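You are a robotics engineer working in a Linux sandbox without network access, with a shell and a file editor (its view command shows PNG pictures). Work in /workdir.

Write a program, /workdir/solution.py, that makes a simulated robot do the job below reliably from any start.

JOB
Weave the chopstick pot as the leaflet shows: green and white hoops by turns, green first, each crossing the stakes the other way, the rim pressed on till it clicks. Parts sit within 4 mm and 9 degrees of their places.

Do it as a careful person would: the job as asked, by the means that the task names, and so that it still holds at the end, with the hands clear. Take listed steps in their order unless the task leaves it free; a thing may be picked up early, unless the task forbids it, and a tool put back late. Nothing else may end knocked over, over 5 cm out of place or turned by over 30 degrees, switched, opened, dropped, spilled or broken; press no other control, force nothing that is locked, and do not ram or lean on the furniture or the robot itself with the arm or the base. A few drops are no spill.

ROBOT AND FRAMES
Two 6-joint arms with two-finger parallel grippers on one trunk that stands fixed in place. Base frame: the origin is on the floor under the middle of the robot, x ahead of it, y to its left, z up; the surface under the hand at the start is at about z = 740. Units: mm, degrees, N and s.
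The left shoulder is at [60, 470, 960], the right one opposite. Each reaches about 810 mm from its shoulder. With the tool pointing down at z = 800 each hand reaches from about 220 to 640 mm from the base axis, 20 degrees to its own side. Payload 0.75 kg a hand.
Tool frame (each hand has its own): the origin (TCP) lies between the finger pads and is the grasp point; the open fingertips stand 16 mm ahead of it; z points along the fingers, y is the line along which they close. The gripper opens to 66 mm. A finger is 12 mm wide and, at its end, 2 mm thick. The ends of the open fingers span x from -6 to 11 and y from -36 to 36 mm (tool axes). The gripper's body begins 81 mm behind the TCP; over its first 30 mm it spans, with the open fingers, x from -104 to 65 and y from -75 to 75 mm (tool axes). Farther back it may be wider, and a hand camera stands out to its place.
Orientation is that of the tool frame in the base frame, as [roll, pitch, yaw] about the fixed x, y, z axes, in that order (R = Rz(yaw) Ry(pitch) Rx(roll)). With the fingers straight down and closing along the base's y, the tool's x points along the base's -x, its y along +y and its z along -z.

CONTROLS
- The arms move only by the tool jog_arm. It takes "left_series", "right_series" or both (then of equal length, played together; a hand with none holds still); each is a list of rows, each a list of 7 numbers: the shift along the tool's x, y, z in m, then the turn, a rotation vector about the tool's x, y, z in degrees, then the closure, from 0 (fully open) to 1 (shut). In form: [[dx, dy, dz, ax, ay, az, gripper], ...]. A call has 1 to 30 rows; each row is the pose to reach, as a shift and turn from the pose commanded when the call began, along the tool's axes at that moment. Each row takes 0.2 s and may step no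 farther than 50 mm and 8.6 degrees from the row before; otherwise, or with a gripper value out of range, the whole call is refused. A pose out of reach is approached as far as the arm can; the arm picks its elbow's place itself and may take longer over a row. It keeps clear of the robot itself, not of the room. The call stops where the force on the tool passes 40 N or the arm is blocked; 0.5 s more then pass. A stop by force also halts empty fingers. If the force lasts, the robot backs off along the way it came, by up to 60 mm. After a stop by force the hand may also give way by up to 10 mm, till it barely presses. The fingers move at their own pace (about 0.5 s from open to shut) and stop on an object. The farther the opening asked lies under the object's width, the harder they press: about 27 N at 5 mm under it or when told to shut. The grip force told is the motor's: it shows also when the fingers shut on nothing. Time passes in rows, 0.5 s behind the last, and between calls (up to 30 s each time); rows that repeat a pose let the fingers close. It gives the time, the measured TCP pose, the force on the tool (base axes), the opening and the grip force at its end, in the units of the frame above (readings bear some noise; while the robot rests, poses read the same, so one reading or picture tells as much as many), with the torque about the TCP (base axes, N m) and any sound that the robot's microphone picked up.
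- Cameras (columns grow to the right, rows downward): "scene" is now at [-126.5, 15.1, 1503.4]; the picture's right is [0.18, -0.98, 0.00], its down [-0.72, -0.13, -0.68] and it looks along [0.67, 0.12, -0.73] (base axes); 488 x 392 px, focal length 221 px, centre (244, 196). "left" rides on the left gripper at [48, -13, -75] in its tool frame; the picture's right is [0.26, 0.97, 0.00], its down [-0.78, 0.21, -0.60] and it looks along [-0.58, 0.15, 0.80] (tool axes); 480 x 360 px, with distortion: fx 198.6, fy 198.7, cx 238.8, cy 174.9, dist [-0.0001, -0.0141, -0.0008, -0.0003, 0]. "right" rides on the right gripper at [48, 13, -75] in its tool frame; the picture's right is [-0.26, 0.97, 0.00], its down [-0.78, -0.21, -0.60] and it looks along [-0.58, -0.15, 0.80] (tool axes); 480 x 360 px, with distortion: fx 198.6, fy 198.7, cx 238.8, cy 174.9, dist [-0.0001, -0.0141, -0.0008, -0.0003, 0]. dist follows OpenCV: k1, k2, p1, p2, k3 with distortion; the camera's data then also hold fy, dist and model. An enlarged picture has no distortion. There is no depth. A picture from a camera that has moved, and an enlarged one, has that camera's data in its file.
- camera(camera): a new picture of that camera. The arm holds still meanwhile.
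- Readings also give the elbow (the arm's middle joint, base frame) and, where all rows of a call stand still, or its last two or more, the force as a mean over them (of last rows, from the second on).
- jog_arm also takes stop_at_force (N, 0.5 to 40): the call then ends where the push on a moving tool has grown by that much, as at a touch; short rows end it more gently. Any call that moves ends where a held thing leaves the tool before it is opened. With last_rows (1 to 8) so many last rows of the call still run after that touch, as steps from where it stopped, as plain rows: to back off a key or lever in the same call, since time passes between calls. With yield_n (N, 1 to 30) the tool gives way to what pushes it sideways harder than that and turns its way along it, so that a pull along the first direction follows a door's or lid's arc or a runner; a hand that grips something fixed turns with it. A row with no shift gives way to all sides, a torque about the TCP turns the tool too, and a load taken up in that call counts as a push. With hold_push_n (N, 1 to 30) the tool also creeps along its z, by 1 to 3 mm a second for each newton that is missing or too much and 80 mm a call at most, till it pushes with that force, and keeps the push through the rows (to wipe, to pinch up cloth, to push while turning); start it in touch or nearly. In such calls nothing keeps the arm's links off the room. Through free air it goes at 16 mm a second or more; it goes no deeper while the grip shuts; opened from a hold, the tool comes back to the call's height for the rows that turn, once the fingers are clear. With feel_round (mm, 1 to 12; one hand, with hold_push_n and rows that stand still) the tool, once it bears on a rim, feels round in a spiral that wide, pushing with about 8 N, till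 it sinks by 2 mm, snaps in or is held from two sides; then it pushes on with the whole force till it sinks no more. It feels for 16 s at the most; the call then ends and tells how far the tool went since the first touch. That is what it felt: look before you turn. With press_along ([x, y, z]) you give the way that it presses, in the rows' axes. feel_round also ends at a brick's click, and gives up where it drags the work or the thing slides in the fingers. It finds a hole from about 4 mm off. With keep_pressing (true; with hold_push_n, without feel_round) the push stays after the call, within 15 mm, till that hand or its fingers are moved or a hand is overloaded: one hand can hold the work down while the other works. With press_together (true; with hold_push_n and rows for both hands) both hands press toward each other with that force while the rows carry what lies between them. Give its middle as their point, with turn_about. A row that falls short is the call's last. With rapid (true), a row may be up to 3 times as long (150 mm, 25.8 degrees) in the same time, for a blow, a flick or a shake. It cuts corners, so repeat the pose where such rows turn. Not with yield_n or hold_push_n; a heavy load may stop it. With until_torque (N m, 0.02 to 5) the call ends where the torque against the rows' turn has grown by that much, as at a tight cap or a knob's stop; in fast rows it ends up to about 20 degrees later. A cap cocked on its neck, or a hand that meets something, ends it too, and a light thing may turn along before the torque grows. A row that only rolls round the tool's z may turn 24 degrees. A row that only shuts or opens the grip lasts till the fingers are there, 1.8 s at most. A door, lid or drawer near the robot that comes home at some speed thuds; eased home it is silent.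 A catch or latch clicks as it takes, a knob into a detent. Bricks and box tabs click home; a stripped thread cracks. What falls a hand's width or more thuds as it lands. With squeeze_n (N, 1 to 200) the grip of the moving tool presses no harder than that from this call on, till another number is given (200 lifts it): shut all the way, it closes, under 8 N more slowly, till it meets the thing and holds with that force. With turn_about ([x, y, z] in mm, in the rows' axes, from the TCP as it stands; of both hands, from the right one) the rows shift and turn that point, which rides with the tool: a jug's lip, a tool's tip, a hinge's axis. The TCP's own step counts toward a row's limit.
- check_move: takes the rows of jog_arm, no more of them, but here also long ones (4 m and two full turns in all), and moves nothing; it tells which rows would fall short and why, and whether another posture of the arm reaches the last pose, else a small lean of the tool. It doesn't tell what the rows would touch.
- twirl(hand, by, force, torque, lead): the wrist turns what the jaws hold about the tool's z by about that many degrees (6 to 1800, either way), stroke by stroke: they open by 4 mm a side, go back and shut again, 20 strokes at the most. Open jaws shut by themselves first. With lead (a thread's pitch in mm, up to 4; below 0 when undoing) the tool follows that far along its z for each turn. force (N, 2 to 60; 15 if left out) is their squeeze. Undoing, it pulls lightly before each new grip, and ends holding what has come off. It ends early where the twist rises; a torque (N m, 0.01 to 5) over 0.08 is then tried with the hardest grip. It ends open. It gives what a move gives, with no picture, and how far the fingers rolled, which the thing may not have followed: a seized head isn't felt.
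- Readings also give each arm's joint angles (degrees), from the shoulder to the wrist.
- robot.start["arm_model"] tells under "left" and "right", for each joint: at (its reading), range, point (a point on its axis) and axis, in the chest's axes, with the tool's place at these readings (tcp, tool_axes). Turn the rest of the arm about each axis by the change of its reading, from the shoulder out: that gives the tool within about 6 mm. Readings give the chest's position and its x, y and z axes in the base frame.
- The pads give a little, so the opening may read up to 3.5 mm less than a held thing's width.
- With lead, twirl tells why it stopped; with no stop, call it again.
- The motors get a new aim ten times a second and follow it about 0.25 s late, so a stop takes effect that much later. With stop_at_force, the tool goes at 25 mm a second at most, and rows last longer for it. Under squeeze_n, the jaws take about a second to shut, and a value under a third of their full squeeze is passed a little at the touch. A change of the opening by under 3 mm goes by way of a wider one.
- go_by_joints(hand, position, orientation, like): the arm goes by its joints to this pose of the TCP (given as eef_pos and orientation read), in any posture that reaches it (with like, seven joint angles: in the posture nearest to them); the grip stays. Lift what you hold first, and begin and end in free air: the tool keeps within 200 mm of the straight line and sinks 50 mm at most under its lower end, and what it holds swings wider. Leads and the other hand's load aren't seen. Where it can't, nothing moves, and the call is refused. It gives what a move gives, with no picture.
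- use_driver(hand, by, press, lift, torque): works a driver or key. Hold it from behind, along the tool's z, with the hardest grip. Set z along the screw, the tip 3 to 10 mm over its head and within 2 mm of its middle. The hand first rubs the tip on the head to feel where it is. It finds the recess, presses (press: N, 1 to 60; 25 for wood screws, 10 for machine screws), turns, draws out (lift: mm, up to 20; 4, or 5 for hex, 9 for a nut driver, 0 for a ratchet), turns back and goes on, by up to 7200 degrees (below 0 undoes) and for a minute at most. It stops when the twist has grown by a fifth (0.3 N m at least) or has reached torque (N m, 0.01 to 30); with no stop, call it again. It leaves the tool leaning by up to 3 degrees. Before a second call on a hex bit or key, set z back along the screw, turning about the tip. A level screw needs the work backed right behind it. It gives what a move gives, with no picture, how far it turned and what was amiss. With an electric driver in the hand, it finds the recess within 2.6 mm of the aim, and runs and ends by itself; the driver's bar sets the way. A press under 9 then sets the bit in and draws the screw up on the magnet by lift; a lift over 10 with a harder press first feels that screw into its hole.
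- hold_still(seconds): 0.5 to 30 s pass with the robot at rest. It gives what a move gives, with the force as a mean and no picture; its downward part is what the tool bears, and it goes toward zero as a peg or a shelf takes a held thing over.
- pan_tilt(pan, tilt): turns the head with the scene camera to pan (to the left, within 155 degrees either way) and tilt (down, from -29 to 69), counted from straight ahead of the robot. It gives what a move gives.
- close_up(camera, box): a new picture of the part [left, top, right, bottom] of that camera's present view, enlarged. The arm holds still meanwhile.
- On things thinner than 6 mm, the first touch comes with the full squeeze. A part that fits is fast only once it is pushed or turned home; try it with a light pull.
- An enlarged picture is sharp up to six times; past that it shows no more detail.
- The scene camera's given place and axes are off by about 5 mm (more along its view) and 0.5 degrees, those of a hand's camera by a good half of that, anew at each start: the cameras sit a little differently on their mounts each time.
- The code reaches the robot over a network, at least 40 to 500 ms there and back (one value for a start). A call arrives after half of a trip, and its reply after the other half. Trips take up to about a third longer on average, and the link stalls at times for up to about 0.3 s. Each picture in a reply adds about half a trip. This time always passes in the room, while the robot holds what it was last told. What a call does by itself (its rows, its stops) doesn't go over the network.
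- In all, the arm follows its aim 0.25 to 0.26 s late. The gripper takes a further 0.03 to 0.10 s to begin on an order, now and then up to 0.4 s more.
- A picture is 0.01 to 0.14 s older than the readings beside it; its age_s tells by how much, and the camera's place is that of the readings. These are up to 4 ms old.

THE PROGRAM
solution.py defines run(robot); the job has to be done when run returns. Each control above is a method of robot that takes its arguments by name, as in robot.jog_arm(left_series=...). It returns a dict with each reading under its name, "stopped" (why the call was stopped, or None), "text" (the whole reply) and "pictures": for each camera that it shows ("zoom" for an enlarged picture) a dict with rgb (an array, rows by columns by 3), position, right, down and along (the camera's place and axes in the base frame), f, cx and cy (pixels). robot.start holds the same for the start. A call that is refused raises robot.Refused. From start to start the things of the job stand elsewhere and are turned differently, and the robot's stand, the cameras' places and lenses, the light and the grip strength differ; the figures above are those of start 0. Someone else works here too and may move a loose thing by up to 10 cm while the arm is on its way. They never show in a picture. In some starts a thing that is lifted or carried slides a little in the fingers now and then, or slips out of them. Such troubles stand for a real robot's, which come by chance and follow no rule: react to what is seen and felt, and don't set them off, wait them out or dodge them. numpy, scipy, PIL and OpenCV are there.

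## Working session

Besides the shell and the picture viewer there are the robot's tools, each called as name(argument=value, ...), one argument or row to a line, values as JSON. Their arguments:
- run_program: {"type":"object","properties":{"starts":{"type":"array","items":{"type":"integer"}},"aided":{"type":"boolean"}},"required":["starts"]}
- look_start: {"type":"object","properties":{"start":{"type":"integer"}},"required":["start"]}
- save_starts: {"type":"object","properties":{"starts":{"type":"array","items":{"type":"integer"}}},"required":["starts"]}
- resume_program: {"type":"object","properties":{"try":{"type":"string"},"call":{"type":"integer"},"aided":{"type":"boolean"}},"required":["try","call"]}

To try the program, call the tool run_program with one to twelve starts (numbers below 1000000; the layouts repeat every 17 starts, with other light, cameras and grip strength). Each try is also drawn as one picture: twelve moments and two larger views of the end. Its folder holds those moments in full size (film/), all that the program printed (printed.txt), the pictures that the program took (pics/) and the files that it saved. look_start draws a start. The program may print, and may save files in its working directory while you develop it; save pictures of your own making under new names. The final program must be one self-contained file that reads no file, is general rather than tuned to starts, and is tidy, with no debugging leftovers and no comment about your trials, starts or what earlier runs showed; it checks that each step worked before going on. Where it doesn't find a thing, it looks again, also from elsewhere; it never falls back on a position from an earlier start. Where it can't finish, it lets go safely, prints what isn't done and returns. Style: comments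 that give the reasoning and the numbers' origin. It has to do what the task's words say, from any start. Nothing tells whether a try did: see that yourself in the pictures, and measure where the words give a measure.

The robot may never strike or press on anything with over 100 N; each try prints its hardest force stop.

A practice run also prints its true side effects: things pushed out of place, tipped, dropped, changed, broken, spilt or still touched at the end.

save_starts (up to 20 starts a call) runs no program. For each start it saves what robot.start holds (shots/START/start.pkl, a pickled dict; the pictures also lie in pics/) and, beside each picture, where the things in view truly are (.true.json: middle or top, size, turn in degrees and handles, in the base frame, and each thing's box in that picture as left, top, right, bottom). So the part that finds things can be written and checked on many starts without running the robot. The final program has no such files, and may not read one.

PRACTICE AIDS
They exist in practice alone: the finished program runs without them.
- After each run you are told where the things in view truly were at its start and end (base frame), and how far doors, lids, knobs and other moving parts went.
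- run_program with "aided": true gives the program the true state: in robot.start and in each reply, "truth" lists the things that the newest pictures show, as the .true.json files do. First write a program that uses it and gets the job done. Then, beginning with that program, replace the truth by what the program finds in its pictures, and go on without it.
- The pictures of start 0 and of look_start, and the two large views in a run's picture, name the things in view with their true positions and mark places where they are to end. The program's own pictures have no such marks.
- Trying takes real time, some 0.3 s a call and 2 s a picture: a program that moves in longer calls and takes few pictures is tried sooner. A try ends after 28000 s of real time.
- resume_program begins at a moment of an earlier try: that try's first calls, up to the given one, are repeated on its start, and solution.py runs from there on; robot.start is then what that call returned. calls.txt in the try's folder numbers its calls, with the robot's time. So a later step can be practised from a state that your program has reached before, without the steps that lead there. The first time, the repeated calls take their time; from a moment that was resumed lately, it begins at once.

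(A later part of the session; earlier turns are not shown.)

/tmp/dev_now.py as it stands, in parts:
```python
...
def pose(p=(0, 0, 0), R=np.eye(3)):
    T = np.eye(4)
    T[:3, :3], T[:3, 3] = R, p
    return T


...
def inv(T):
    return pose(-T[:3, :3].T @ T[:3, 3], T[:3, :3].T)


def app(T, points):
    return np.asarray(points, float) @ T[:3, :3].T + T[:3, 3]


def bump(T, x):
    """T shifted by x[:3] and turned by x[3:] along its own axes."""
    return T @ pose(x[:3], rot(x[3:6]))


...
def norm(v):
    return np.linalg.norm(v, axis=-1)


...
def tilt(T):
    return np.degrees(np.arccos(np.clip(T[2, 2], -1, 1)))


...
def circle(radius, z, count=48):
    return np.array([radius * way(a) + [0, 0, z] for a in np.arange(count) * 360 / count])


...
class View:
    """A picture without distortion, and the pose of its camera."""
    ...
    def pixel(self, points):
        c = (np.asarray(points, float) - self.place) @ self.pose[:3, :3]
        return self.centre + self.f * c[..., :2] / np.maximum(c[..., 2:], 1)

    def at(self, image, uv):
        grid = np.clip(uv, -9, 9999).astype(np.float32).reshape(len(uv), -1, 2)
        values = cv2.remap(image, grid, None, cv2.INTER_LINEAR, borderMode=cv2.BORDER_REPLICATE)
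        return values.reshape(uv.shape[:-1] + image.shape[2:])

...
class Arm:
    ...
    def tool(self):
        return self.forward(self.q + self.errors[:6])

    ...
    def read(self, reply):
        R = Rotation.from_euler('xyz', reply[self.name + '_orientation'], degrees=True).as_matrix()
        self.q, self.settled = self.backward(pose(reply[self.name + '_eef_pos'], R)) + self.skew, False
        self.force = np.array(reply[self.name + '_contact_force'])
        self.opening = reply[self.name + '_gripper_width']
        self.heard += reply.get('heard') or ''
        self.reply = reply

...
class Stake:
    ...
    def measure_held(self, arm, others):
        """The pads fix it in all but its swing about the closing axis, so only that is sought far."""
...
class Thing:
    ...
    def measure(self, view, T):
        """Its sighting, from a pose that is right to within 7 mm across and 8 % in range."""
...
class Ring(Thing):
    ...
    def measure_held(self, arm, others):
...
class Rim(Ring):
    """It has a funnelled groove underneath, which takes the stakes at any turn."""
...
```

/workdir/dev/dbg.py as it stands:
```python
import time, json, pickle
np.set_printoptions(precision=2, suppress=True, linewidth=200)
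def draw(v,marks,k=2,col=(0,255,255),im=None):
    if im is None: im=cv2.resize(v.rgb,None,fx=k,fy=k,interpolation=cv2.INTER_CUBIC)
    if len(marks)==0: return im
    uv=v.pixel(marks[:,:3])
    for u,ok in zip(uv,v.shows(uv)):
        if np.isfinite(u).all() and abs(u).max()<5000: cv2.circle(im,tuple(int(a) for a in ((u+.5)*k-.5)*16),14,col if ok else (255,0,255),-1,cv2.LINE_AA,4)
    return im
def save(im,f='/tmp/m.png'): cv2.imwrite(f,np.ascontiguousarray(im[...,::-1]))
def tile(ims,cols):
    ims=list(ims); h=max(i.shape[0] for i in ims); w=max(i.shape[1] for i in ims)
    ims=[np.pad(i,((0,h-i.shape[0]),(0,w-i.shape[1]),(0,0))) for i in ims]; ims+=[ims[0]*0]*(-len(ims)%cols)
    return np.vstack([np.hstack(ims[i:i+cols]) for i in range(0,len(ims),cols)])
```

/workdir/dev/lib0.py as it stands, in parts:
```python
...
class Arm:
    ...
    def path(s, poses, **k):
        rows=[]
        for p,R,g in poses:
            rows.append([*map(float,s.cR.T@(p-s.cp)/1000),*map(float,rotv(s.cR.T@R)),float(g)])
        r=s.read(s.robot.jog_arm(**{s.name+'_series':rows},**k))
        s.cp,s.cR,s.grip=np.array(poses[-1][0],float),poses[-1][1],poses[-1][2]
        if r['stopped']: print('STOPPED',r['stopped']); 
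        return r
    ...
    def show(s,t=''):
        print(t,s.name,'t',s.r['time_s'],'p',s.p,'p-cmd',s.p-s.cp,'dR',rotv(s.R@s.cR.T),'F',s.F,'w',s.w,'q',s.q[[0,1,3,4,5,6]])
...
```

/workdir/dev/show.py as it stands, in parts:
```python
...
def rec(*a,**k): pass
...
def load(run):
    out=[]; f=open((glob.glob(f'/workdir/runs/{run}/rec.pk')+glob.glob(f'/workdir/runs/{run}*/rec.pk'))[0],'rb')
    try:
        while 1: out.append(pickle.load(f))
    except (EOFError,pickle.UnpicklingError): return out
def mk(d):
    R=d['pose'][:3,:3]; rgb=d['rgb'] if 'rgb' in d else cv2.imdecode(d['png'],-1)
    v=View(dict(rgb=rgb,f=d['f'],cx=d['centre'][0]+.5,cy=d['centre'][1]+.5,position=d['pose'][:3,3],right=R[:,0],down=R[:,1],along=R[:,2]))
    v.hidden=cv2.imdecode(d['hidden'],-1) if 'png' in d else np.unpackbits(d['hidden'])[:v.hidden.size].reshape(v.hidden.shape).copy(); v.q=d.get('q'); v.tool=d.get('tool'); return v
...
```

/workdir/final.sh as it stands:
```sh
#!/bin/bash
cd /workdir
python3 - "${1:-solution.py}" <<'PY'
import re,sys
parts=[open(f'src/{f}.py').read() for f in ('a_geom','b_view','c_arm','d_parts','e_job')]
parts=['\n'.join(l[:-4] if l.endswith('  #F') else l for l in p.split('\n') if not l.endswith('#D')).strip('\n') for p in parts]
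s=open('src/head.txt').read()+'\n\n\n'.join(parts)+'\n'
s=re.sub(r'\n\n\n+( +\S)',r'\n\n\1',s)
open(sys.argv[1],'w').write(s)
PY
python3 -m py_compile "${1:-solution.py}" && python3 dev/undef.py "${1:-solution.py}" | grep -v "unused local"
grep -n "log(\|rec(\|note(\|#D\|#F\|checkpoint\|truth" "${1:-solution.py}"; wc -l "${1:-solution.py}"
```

save_starts(
  starts=[52,100,101,102,103,104,105,106,107,108,109,110,111,112,113,114,115,116,117,118],
)

```text
shots/52: start.pkl, pics/000_scene.true.json, pics/000_right.true.json, pics/000_left.true.json
shots/100: start.pkl, pics/000_scene.true.json, pics/000_right.true.json, pics/000_left.true.json
shots/101: start.pkl, pics/000_scene.true.json, pics/000_right.true.json, pics/000_left.true.json
shots/102: start.pkl, pics/000_scene.true.json, pics/000_right.true.json, pics/000_left.true.json
shots/103: start.pkl, pics/000_scene.true.json, pics/000_right.true.json, pics/000_left.true.json
shots/104: start.pkl, pics/000_scene.true.json, pics/000_right.true.json, pics/000_left.true.json
shots/105: start.pkl, pics/000_scene.true.json, pics/000_right.true.json, pics/000_left.true.json
shots/106: start.pkl, pics/000_scene.true.json, pics/000_right.true.json, pics/000_left.true.json
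shots/107: start.pkl, pics/000_scene.true.json, pics/000_right.true.json, pics/000_left.true.json
shots/108: start.pkl, pics/000_scene.true.json, pics/000_right.true.json, pics/000_left.true.json
shots/109: start.pkl, pics/000_scene.true.json, pics/000_right.true.json, pics/000_left.true.json
shots/110: start.pkl, pics/000_scene.true.json, pics/000_right.true.json, pics/000_left.true.json
shots/111: start.pkl, pics/000_scene.true.json, pics/000_right.true.json, pics/000_left.true.json
shots/112: start.pkl, pics/000_scene.true.json, pics/000_right.true.json, pics/000_left.true.json
shots/113: start.pkl, pics/000_scene.true.json, pics/000_right.true.json, pics/000_left.true.json
shots/114: start.pkl, pics/000_scene.true.json, pics/000_right.true.json, pics/000_left.true.json
shots/115: start.pkl, pics/000_scene.true.json, pics/000_right.true.json, pics/000_left.true.json
shots/116: start.pkl, pics/000_scene.true.json, pics/000_right.true.json, pics/000_left.true.json
shots/117: start.pkl, pics/000_scene.true.json, pics/000_right.true.json, pics/000_left.true.json
shots/118: start.pkl, pics/000_scene.true.json, pics/000_right.true.json, pics/000_left.true.json
```

save_starts(
  starts=[119,120,121,122,123,124,125,126,127,128,129,130,131,132,133,134,135,136,137,138],
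)

```text
shots/119: start.pkl, pics/000_scene.true.json, pics/000_right.true.json, pics/000_left.true.json
shots/120: start.pkl, pics/000_scene.true.json, pics/000_right.true.json, pics/000_left.true.json
shots/121: start.pkl, pics/000_scene.true.json, pics/000_right.true.json, pics/000_left.true.json
shots/122: start.pkl, pics/000_scene.true.json, pics/000_right.true.json, pics/000_left.true.json
shots/123: start.pkl, pics/000_scene.true.json, pics/000_right.true.json, pics/000_left.true.json
shots/124: start.pkl, pics/000_scene.true.json, pics/000_right.true.json, pics/000_left.true.json
shots/125: start.pkl, pics/000_scene.true.json, pics/000_right.true.json, pics/000_left.true.json
shots/126: start.pkl, pics/000_scene.true.json, pics/000_right.true.json, pics/000_left.true.json
shots/127: start.pkl, pics/000_scene.true.json, pics/000_right.true.json, pics/000_left.true.json
shots/128: start.pkl, pics/000_scene.true.json, pics/000_right.true.json, pics/000_left.true.json
shots/129: start.pkl, pics/000_scene.true.json, pics/000_right.true.json, pics/000_left.true.json
shots/130: start.pkl, pics/000_scene.true.json, pics/000_right.true.json, pics/000_left.true.json
shots/131: start.pkl, pics/000_scene.true.json, pics/000_right.true.json, pics/000_left.true.json
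shots/132: start.pkl, pics/000_scene.true.json, pics/000_right.true.json, pics/000_left.true.json
shots/133: start.pkl, pics/000_scene.true.json, pics/000_right.true.json, pics/000_left.true.json
shots/134: start.pkl, pics/000_scene.true.json, pics/000_right.true.json, pics/000_left.true.json
shots/135: start.pkl, pics/000_scene.true.json, pics/000_right.true.json, pics/000_left.true.json
shots/136: start.pkl, pics/000_scene.true.json, pics/000_right.true.json, pics/000_left.true.json
shots/137: start.pkl, pics/000_scene.true.json, pics/000_right.true.json, pics/000_left.true.json
shots/138: start.pkl, pics/000_scene.true.json, pics/000_right.true.json, pics/000_left.true.json
```

```bash
cd /workdir && python3 - <<'PY'
import cv2,numpy as np
ss=[52]+list(range(100,139))
ims=[]
for s in ss:
    im=cv2.resize(cv2.imread(f'shots/{s}/pics/000_right.png'),(200,150),interpolation=cv2.INTER_AREA); cv2.putText(im,str(s),(4,16),0,.5,(0,255,255),1); ims.append(im)
cv2.imwrite('/tmp/m.png',np.vstack([np.hstack(ims[i:i+8]) for i in range(0,40,8)]))
PY
diff <(./final.sh /tmp/x.py >/dev/null; cat /tmp/x.py) solution.py && echo same
```

```text
same
```

View /tmp/m.png

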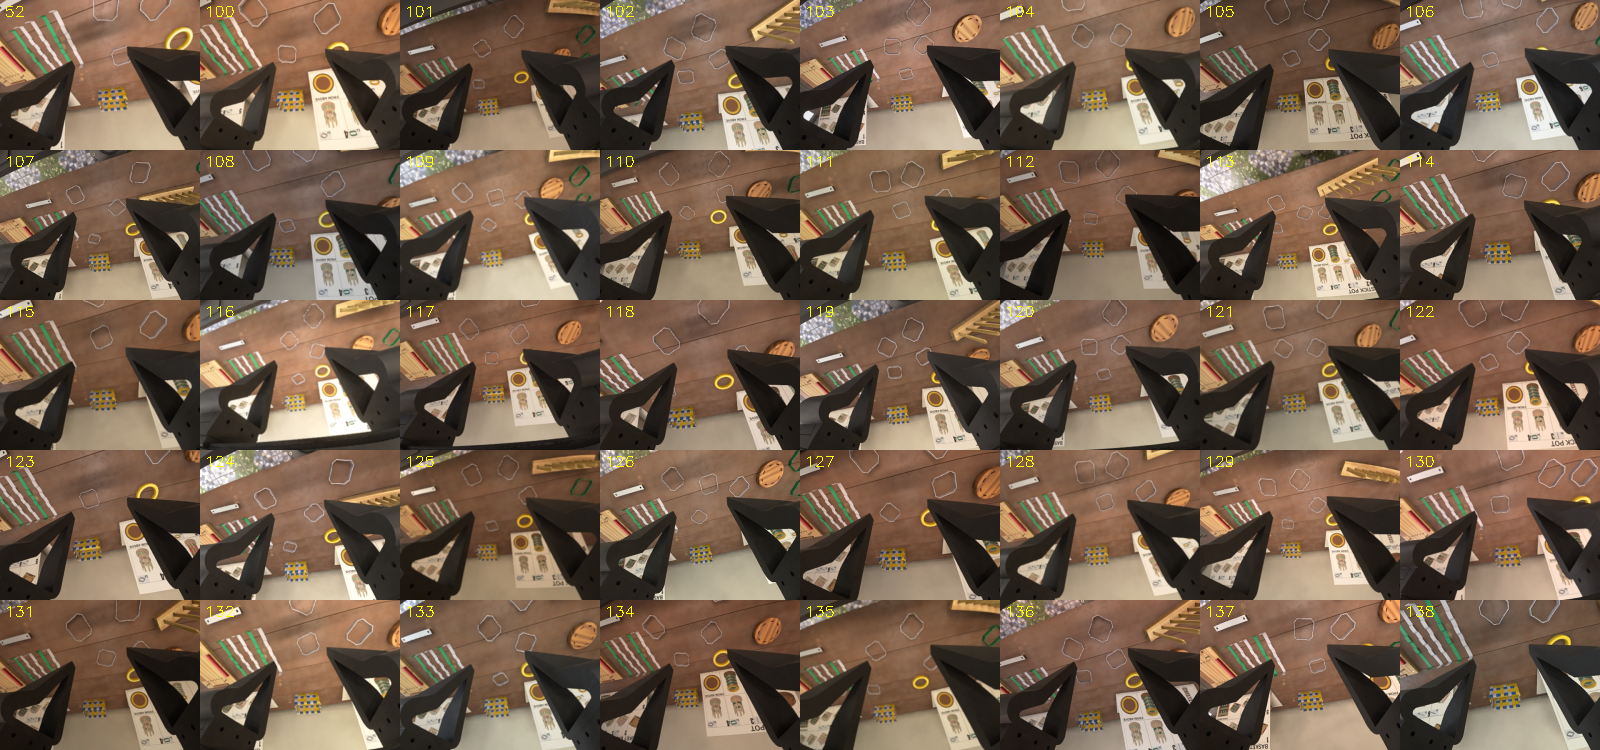

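```bash
cd /workdir && python3 - <<'PY'
import cv2,numpy as np
ims=[]
for s in (116,100,52,132,101,112):
    row=[cv2.imread(f'shots/{s}/pics/000_{c}.png') for c in ('right','left')]
    ims.append(np.vstack(row))
cv2.imwrite('/tmp/m.png',np.hstack(ims[:4]))
for s in [52]+list(range(100,139))+list(range(17)):
    out=[]
    for c in ('right','left'):
        im=cv2.imread(f'shots/{s}/pics/000_{c}.png')[:110,:,::-1].reshape(-1,3)
        out.append(np.median(im,0).astype(int).tolist())
    print(s,*out,end=' | ')
PY
```

```text
52 [157, 117, 92] [194, 151, 119] | 100 [157, 109, 79] [158, 111, 82] | 101 [88, 63, 49] [105, 74, 54] | 102 [136, 107, 86] [129, 105, 85] | 103 [138, 105, 88] [175, 142, 117] | 104 [142, 110, 87] [123, 93, 72] | 105 [92, 68, 52] [93, 70, 55] | 106 [134, 107, 92] [153, 116, 94] | 107 [114, 86, 68] [100, 78, 64] | 108 [108, 85, 74] [132, 101, 83] | 109 [148, 114, 87] [136, 98, 72] | 110 [112, 83, 64] [146, 111, 86] | 111 [131, 100, 72] [154, 115, 84] | 112 [112, 81, 62] [145, 108, 84] | 113 [146, 111, 84] [160, 122, 94] | 114 [127, 95, 75] [159, 118, 93] | 115 [121, 87, 64] [148, 107, 76] | 116 [159, 121, 94] [120, 87, 65] | 117 [128, 90, 68] [141, 99, 71] | 118 [125, 90, 72] [125, 93, 73] | 119 [115, 86, 67] [129, 93, 70] | 120 [126, 95, 77] [133, 99, 76] | 121 [126, 95, 73] [132, 99, 76] | 122 [127, 87, 68] [114, 84, 64] | 123 [122, 90, 71] [122, 86, 66] | 124 [139, 104, 84] [131, 98, 76] | 125 [104, 72, 52] [86, 65, 49] | 126 [137, 105, 82] [140, 102, 76] | 127 [126, 87, 64] [132, 97, 74] | 128 [133, 98, 76] [139, 102, 79] | 129 [138, 99, 75] [127, 100, 78] | 130 [146, 103, 82] [134, 103, 84] | 131 [111, 77, 55] [175, 124, 93] | 132 [163, 122, 91] [139, 107, 80] | 133 [127, 97, 74] [130, 94, 68] | 134 [113, 76, 56] [117, 83, 62] | 135 [116, 84,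 60] [147, 108, 79] | 136 [131, 96, 75] [144, 104, 81] | 137 [143, 105, 84] [112, 86, 68] | 138 [109, 87, 71] [106, 82, 66] | 0 [134, 99, 76] [155, 119, 91] | 1 [148, 104, 80] [173, 122, 94] | 2 [94, 71, 56] [101, 76, 59] | 3 [98, 64, 45] [102, 72, 53] | 4 [124, 90, 67] [127, 94, 70] | 5 [131, 93, 71] [116, 83, 67] | 6 [147, 114, 89] [117, 95, 76] | 7 [136, 102, 80] [159, 115, 91] | 8 [111, 78, 60] [95, 67, 52] | 9 [102, 81, 64] [103, 76, 56] | 10 [139, 108, 87] [114, 91, 73] | 11 [107, 82, 65] [92, 70, 55] | 12 [115, 87, 67] [149, 108, 86] | 13 [86, 62, 48] [106, 80, 62] | 14 [153, 116, 95] [133, 98, 75] | 15 [83, 60, 46] [104, 74, 54] | 16 [87, 61, 46] [107, 77, 58] | 
```

View /tmp/m.png

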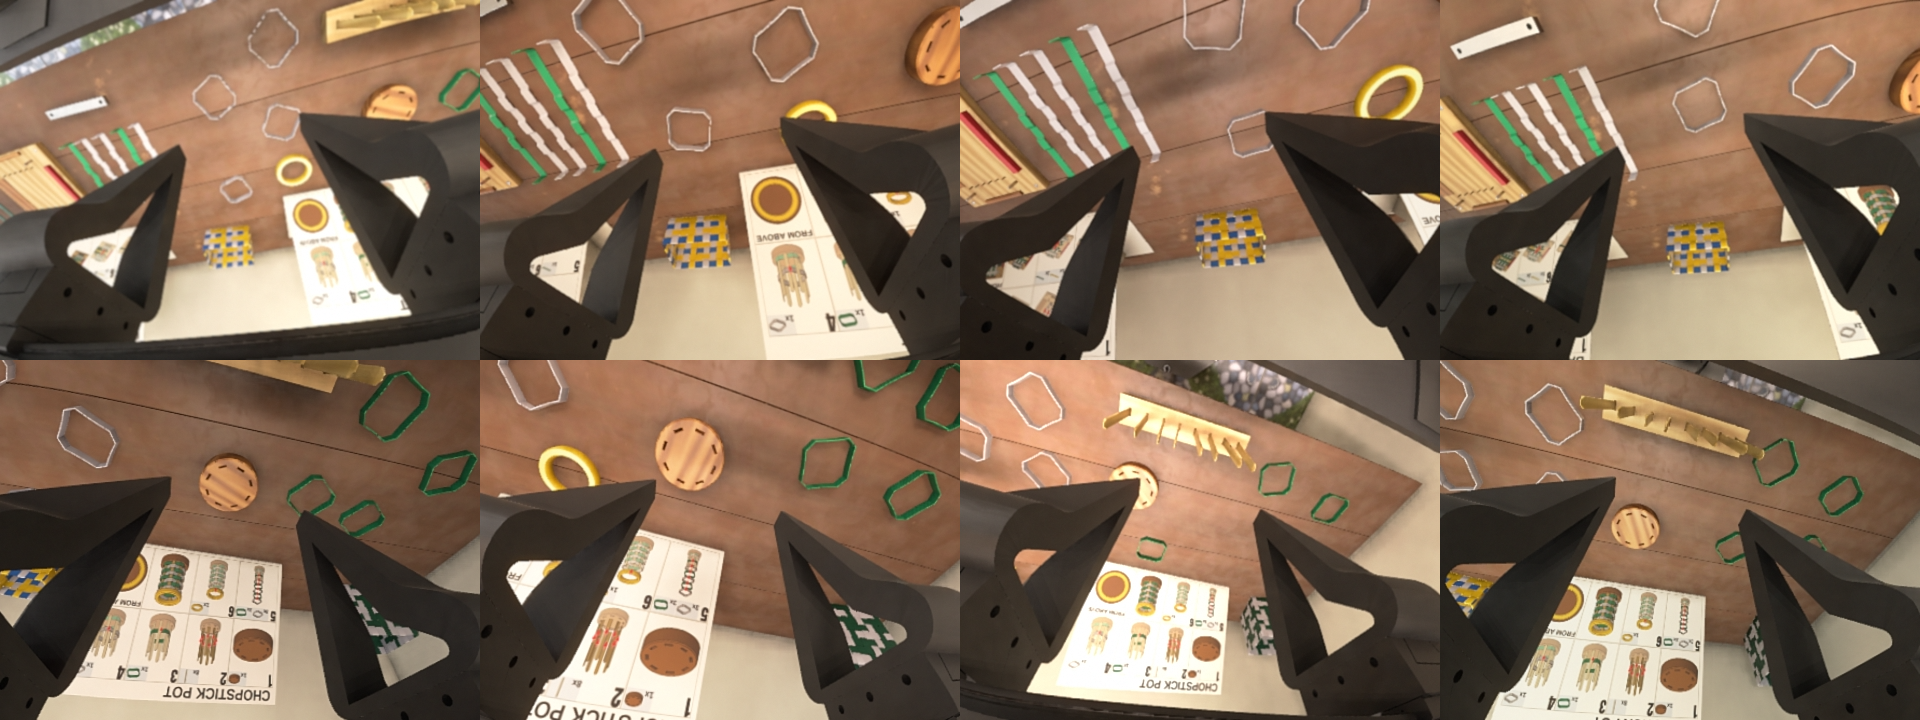

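```bash
cd /workdir && cat > /tmp/rimcol.py <<'PY'
exec(open('/workdir/dev/show.py').read().split("if __name__")[0])
import os
data=[]
for run in sorted(glob.glob('runs/02[4-7]_start*')):
    if not os.path.exists(run+'/rec.pk'): continue
    R=load(os.path.basename(run))
    rows=[d for d in R if d.get('kind')=='Rim' or d.get('name')=='rim']
    for d in rows: d['run']=os.path.basename(run)
    data+=rows
    ds=[d for d in rows if d['tag']=='see' and d.get('share',0)>.6]
    if ds:
        d=ds[-1]; v=mk(d); f=lambda r:np.median(v.at(v.rgb,v.pixel(app(d['T'],circle(r,0)))),0).astype(int).tolist()
        print(run[5:],f(38),f(60),end=' | ')
pickle.dump(data,open('/tmp/rimrecs.pk','wb'))
import collections; print(collections.Counter(d['tag'] for d in data))
PY
python3 /tmp/rimcol.py; grep -n "rec(" src/*.py | cut -c1-170; python3 - <<'PY'
import cv2
for n,y,xs in ((82,256,range(262,340,3)),(80,185,range(20,110,3)),(61,182,range(288,378,3))):
    im=cv2.imread(f'/workdir/runs/028_start52/pics/{n:03d}_zoom.png')[...,::-1]
    y={82:278,80:192,61:182}[n]
    print(n,[im[y,x].tolist() for x in xs][:14])
PY
```

```text
024_start0 [199, 173, 48] [113, 88, 65] | 024_start11 [202, 158, 36] [89, 66, 49] | 024_start14 [235, 186, 49] [133, 96, 70] | 024_start16 [245, 189, 44] [112, 78, 59] | 024_start18 [220, 176, 44] [99, 75, 57] | 024_start19 [254, 218, 89] [126, 85, 62] | 024_start21 [206, 176, 49] [93, 71, 56] | 024_start23 [217, 184, 63] [106, 75, 58] | 024_start27 [247, 196, 60] [115, 78, 59] | 024_start29 [192, 141, 43] [92, 65, 49] | 024_start30 [231, 171, 42] [107, 71, 49] | 024_start9 [175, 136, 35] [94, 70, 51] | 026_start15 [202, 150, 33] [88, 59, 42] | 026_start27 [197, 152, 39] [92, 65, 48] | 026_start3 [219, 174, 63] [101, 74, 56] | 026_start5 [234, 176, 47] [107,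 73, 56] | 026_start7 [227, 178, 46] [105, 72, 56] | 026_start8 [172, 125, 33] [84, 55, 41] | 027_start31 [224, 166, 41] [111, 74, 52] | 027_start32 [183, 159, 48] [90, 74, 62] | 027_start33 [201, 161, 40] [109, 81, 65] | 027_start34 [179, 143, 45] [76, 57, 49] | 027_start35 [251, 222, 125] [127, 89, 62] | 027_start36 [201, 159, 35] [85, 61, 46] | 027_start37 [218, 168, 44] [110, 77, 57] | 027_start38 [203, 163, 44] [102, 78, 58] | 027_start39 [254, 224, 93] [120, 84, 62] | 027_start40 [177, 134, 26] [76, 51, 36] | 027_start41 [242, 200, 65] [119, 85, 66] | 027_start42 [210, 168, 50] [101, 75, 62] | Counter({'rim': 198, 'held': 196, 'see': 165, 'seek': 27, 'refind': 21})
src/c_arm.py:156:        rec('mount', view, T=seen.pose, m=marks); log('mount', self.name, six(inv(view.tool) @ seen.pose), seen.share)  #D
src/c_arm.py:245:            rec('mv', kind='move', aim=path[-1] + lead[-1], q=self.q, sense=sense[-1], target=path[-1], arm=self.name)  #D
src/c_arm.py:307:            log('      trim', aside, above - height, self.q - target); rec('mv', kind='trim', aim=target - sag, q=self.q, arm=self.name)  #D
src/d_parts.py:54:        rec('held', views[0], T=seen.pose, kind='Stake', share=seen.share); rec('end', views[1], T=seen.pose, kind='Stake')  #D
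src/d_parts.py:161:        rec('held', view, T=seen.pose, kind=type(self).__name__, share=seen.share)  #D
src/e_job.py:129:        rec('see', view, T=seen.pose, T0=thing.pose, thing=copy.deepcopy(thing), share=seen.share)  #D
src/e_job.py:133:            rec('refind', view, T=seen and seen.pose, T0=thing.pose, thing=copy.deepcopy(thing))  #D
src/e_job.py:164:        rec('over', view, spot=spot, arm=arm.name)  #D
src/e_job.py:234:            rec('seek', view, T=found[0].pose if found else None, T0=thing.pose, thing=copy.deepcopy(thing))  #D
src/e_job.py:773:            rec('woven', arm.look(pot.around(20)), thing=copy.deepcopy(pot))  #D
src/e_job.py:779:        rec('rim', view, T=seen.pose, kind='Rim', share=seen.share); log('  rim', six(inv(upright(top)) @ seen.pose), seen.share)  #D
82 [[175, 125, 91], [170, 121, 86], [243, 210, 118], [255, 254, 201], [255, 255, 204], [184, 145, 76], [150, 103, 72], [157, 109, 78], [161, 113, 81], [124, 79, 50], [158, 114, 83], [162, 115, 83], [170, 118, 86], [169, 117, 85]]
80 [[183, 130, 95], [177, 128, 87], [255, 255, 205], [255, 254, 207], [255, 254, 169], [225, 174, 32], [145, 100, 9], [104, 65, 22], [140, 97, 71], [153, 107, 77], [162, 112, 80], [169, 117, 84], [167, 116, 84], [173, 123, 93]]
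61 [[123, 91, 69], [125, 89, 30], [191, 150, 38], [245, 232, 153], [238, 231, 156], [238, 224, 147], [126, 91, 57], [133, 97, 73], [135, 99, 74], [139, 100, 76], [139, 99, 77], [138, 98, 75], [142, 101, 78], [140, 99, 76]]
```

```bash
cd /workdir && nproc && cat > /tmp/rimtone.py <<'PY'
exec(open('/workdir/dev/show.py').read().split("if __name__")[0])
from multiprocessing import Pool
cv2.setNumThreads(1)
data=pickle.load(open('/tmp/rimrecs.pk','rb'))
def expose(v,target):
    if not target: return v
    lin=(v.rgb/255.)**2.2; med=np.percentile(lin[...,0][v.hidden==0],35); lin=lin*np.clip((target/255)**2.2/med,1,4)
    lin=lin+.45*np.maximum(lin.max(-1,keepdims=True)-.85,0)
    R=v.pose[:3,:3]
    w=View(dict(rgb=np.uint8(255*np.clip(lin,0,1)**(1/2.2)),f=v.f,cx=v.centre[0]+.5,cy=v.centre[1]+.5,position=v.pose[:3,3],right=R[:,0],down=R[:,1],along=R[:,2]))
    w.hidden=v.hidden; w.tool=v.tool; return w
TONES=eval(sys.argv[1])
class FakeArm: pass
def one(i):
    d=data[i]; rng=np.random.default_rng(i); T=d['T']; out=[]
    x=rng.normal(0,1,6)*[2,2,2,1,1,0]
    for target in (0,165):
        v=expose(mk(d),target)
        for tone in TONES:
            Rim.tone=np.array(tone,float); r=Rim()
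            if d['tag']=='held':
                a=FakeArm(); a.tool=v.tool; a.hold=inv(v.tool)@bump(T,x*.6); a.look=lambda p:v
                s=r.measure_held(a,[]); P=v.tool@s.pose
            else:
                s=r.measure(v,bump(T,x)); P=s.pose
            e=inv(T)@P
            out.append((norm(e[:2,3]),abs(e[2,3]),tilt(e),s.share))
    return d['tag'],np.array(out).reshape(2,len(TONES),4)
idx=[i for i,d in enumerate(data) if d['tag'] in('see','held','rim') and d.get('share',0)>.6][::2]
with Pool() as p: res=p.map(one,idx)
for tag in ('see','held','rim'):
    A=np.array([r for t,r in res if t==tag]); print(tag,len(A))
    for k,tone in enumerate(TONES):
        print('  ',str(tone).ljust(26),*['xy %.2f/%.2f z %.2f tilt %.1f/%.1f share %.2f/%.2f bad %2d |'%(np.median(A[:,g,k,0]),np.percentile(A[:,g,k,0],90),np.median(A[:,g,k,1]),np.median(A[:,g,k,2]),np.percentile(A[:,g,k,2],90),np.median(A[:,g,k,3]),np.percentile(A[:,g,k,3],10),((A[:,g,k,3]<.6)|(A[:,g,k,0]>1.5)).sum()) for g in (0,1)])
PY
time python3 /tmp/rimtone.py "[(0,1,-1,0),(0,1,-.6,0),(-.5,1.5,-.6,-.5),(-1,2,-.7,-1),(-1,2,-.5,-1),(0,1,-.4,0)]"
```

```text
2
Still running in the background as job /tmp/bash_jobs.1000/443e6e28ef57 (pid 12117).
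```

```bash
cd /workdir && rm -rf /tmp/src_028 && cp -r src /tmp/src_028 && cp solution.py /tmp/solution_028.py && cat /tmp/ed.py && sed -n 14,58p src/d_parts.py && sed -n 1,75p src/e_job.py && sed -n 418,490p src/e_job.py
```

```text
def sub(f,a,b,n=1):
    s=open(f).read(); assert s.count(a)>=1,(f,a); assert n!=1 or s.count(a)==1,(f,a,s.count(a)); open(f,'w').write(s.replace(a,b))
def between(f,a,b,new):
    s=open(f).read(); i=s.index(a); j=s.index(b,i) if b else len(s); open(f,'w').write(s[:i]+new+s[j:])
A='/workdir/src/c_arm.py'; B='/workdir/src/b_view.py'; D='/workdir/src/d_parts.py'; E='/workdir/src/e_job.py'; G='/workdir/src/a_geom.py'


class Stake:
    """Thin along x, blunt at its lower end, and pointed over its top 8 mm."""
    # Empty jaws read 0; on a stake they read 1 mm or more.
    name, length, least_opening = 'stake', 151, .5
    end = np.array([0., 0, -length])
    shape = Shape([box(1.25, 5.5, -length), box(1.25, 5.5, -8), box(.4, 2, 0)], spacing=1)
    # Bamboo is yellower than the foot, the table and the hoops, whatever the shade.
    tone = np.array([-1, 2.2, -1, -1.5])
    # (grip, opening): by its faces, or else by its edges, which lets the hand lean along the rack.
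    # Deeper or wider, the fingers would push the stakes next to it.
    grips = ([(grip_at(spin(90), 20, turn, lean), 10) for turn in (0, 180) for lean in (0, -9, 9, -18, 18)]
             + [(grip_at(np.eye(4), 20, turn, lean), 18) for turn in (0, 180) for lean in (-16, -20, -24)])

    def __init__(self, slot):
        self.slot = slot

    @classmethod
    def part(cls, low, high):
        def marks_of(T, view):
            marks = cls.shape.outline(T, view)
            return marks[(marks[:, 2] >= low) & (marks[:, 2] <= high)]
        return marks_of

    @classmethod
    def measure_top(cls, view, T):
        model = [(view, cls.part(-40, 0), cls.tone)]
        starts = [scan(model, [raised(T, dz)], nudges((7, .7), (7, .7)), .6) for dz in (0, -3, 3)]
        return best_of(fit(model, T, (3, 3, 1.5, 1, 1.5, 3), (6, 4, 3, 2, 2)) for T in starts)

    def measure_held(self, arm, others):
        """The pads fix it in all but its swing about the closing axis, so only that is sought far."""
        views = [arm.look(app(arm.tool @ arm.hold, points)).behind(others)
                 for points in ([*box(20, 20, -self.length), [0, 0, -35]], self.end + [0, 0, 8])]
        T = views[0].tool @ arm.hold
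        model = [(view, self.part(-self.length, -25), self.tone) for view in views]
        swing = abs(arm.hold[1, :2]) > .7
        T = scan(model, [T], nudges(None, None, None, *[(8, .25) if free else (1.5, .15) for free in swing]), .4)
        seen = fit(model, T, (*np.where(swing, .7, 1.2), .5, *np.where(swing, 3, .7), 1), (6, 4, 3, 2, 2))
        rec('held', views[0], T=seen.pose, kind='Stake', share=seen.share); rec('end', views[1], T=seen.pose, kind='Stake')  #D
        return seen._replace(pose=inv(views[0].tool) @ seen.pose)

    def pieces(self):
        return [self.shape.corners]
# ---------------------------------------------------------------- the job

# The leaflet's order, after the stakes.
WEAVE = [Green, White] * 4 + [Rim]
# Middles of the pictures that cover the table within the arms' reach, each 230 mm to all sides.
SPOTS = {'left': [(480, 150), (280, 230), (430, 500), (260, 560), (600, 480), (600, 180), (430, 0),
                  (200, 200), (330, 60), (430, 340), (200, 400), (430, 620)],
         'right': [(430, -200), (260, -180), (600, -170), (430, -400), (260, -20), (260, -350), (600, -350)]}
# A wall stands to the left of the table, at this y or farther, and 120 mm or more beyond any part.
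WALL = 600
# With a stake hanging straight, the left arm works well up to this far from its shoulder.
NEAR_ENOUGH = 525


def cheapest(options, what):
    """The rest of the option (cost, ...) that costs least."""
    best = min(options, key=lambda option: option[0], default=(np.inf,))
    if best[0] == np.inf:
        raise Lost(f'no way to {what}')
    return best[1:]


class Job:
    """What is known of the table and the pot, and the steps that lead on from there.

    The left arm builds the pot. The right one brings it what lies out of its reach.
    """

    def __init__(self, robot):
        self.arms = self.left, self.right = Arm(robot, 'left'), Arm(robot, 'right')
        self.busy = self.left
        self.pot, self.rack, self.rings = Pot(), Rack(range(8)), []
        self.ready = self.surveyed = self.shaken = self.ferrying = self.done = False
        # The thing that has gone missing, the hand's pose that this step is after, and those that failed.
        self.sought, self.attempt, self.failed = None, None, []
        # Places that are surely on the table, and the one that the foot is to be dragged to.
        self.places = self.goal = None
        # How far a stake lands from where it was poised; learnt from every miss.
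        self.drift = None
        # Where round the pot the last hoop was let go, till it is seen in its place; the hoops that never were.
        self.loose, self.unseen = None, []

    @property
    def things(self):
        return [thing for thing in (self.pot, self.rack, *self.rings) if thing.pose is not None]

    @property
    def progress(self):
        return len(self.pot.filled) + len(self.pot.rings)

    def step(self):
        holding, self.attempt = [arm for arm in self.arms if arm.held], None
        if self.shaken:
            self.busy.recover()
            self.shaken = False
        elif not self.ready:
            self.get_ready()
        elif self.sought:
            self.seek(self.sought)
        elif not self.surveyed:
            self.survey()
        elif holding:
            arm, = holding
            if isinstance(arm.held, Stake):
                self.plant()
            elif not self.ferrying:
                self.weave()
            else:
                self.lay_down(arm)
        elif self.loose is not None:
            self.settle()
        elif not self.pot.filled and self.left.distance(self.pot.pose) > NEAR_ENOUGH:
            self.fetch_foot()
        elif len(self.pot.filled) < 8:
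            self.take_stake()
    def fetch_foot(self):
        """The foot is too wide to grip, so it is dragged, once the hoops are out of its way."""
        self.goal, T, opening, blockers = cheapest([self.plan_drag(self.pot, self.left)], 'bring the foot within reach')
        if blockers:
            act, *details = cheapest(self.ferries(blockers[0]), f'move a {blockers[0].name}')
            return act(*details)
        self.drag(self.pot, self.left, self.goal, T, opening)

    # ---- the stakes

    def best_slot(self, hold, opening):
        """(cost, slot, turn) for a stake so held. Far slots come first, so no stake stands in the way in."""
        arm, pot, solids = self.left, self.pot, self.solids()
        options = []
        for k, turn in itertools.product(set(range(8)) - pot.filled, (0, 180)):
            T = pot.pose @ pot.seat(k) @ spin(turn) @ inv(hold)
            # A stake between the camera and the slot hides it.
            camera, mouth = (T @ self.left.mount)[:2, 3], (pot.pose @ pot.slots[k])[:2, 3]
            hidden = sum(off_line((pot.pose @ pot.slots[j])[:2, 3], mouth, camera) < 9 for j in pot.filled)
            cost = self.strain(arm, T, opening, solids, least=1.5, lift=45) + 15 * hidden
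            options.append((cost - arm.distance(pot.pose @ pot.slots[k]), k, turn))
        return min(options)

    def see_top(self, arm, T):
        view = arm.look(app(T, np.vstack([box(14, 14, 5), box(14, 14, -35)])))
        return Stake.measure_top(view, T)

    def best_stake(self):
        """(slot in the rack, grip, opening). The nearest comes first, so no stake stands in the way out."""
        arm, rack, solids = self.left, self.rack, self.solids(but=self.rack)
        if not rack.filled:
            raise Trouble('no stake is left in the rack')
        k = min(rack.filled, key=lambda k: arm.distance(rack.pose @ rack.seat(k)))
        return cheapest([(self.strain(arm, rack.pose @ rack.seat(k) @ G, opening, solids) + opening
                          + self.best_slot(inv(G), opening)[0], k, G, opening)
                         for G, opening in Stake.grips], 'grip a stake')

    def take_stake(self):
        arm, rack = self.left, self.rack
        k, G, opening = self.best_stake()
        self.attempt = rack.pose @ rack.seat(k) @ G
        log('take stake', k, 'lean', 180 - tilt(G), opening, arm.joints(self.attempt))  #D
        self.use(arm, rack)
        arm.set_jaws(66)
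        arm.travel(arm.within(raised(self.attempt, 45)))
        self.see(arm, rack)
        top = rack.pose @ rack.seat(k)
        seen = self.see_top(arm, top)
        # Against another stake it doesn't show, but the open jaws allow for its sway.
        if seen.share > .6:
            top[:3, 3] += np.clip(seen.pose - top, -5, 5)[:3, 3]
        T = top @ G
        arm.set_jaws(opening)
        arm.move(raised(T, 28), step=15)
        arm.trim(raised(T, 28))
        arm.move(T, step=10)
        hold = inv(arm.tool) @ top
        log('  at', six(G @ hold))  #D
        arm.grip(0)
        if arm.opening < Stake.least_opening:
            arm.grip(opening)
            raise Lost('the fingers missed the stake', rack)
        # The pads centre it and square it.
        arm.held, arm.hold, arm.release = Stake(k), pose((hold - inv(G))[:3, 3] * [1, 0, 1]) @ inv(G), opening
        rack.filled.remove(k)
        arm.move(raised(T, 35), step=10, free=False)
        log('  lifted', arm.opening)  #D
        self.check_grip(arm)

    def poise(self, goal, point, near, height, see_pot):
        """Hovers so that a point of the held thing will land within near of where goal() has it.

        The gears have play that the readings don't show, so only a picture after the last move counts.
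```

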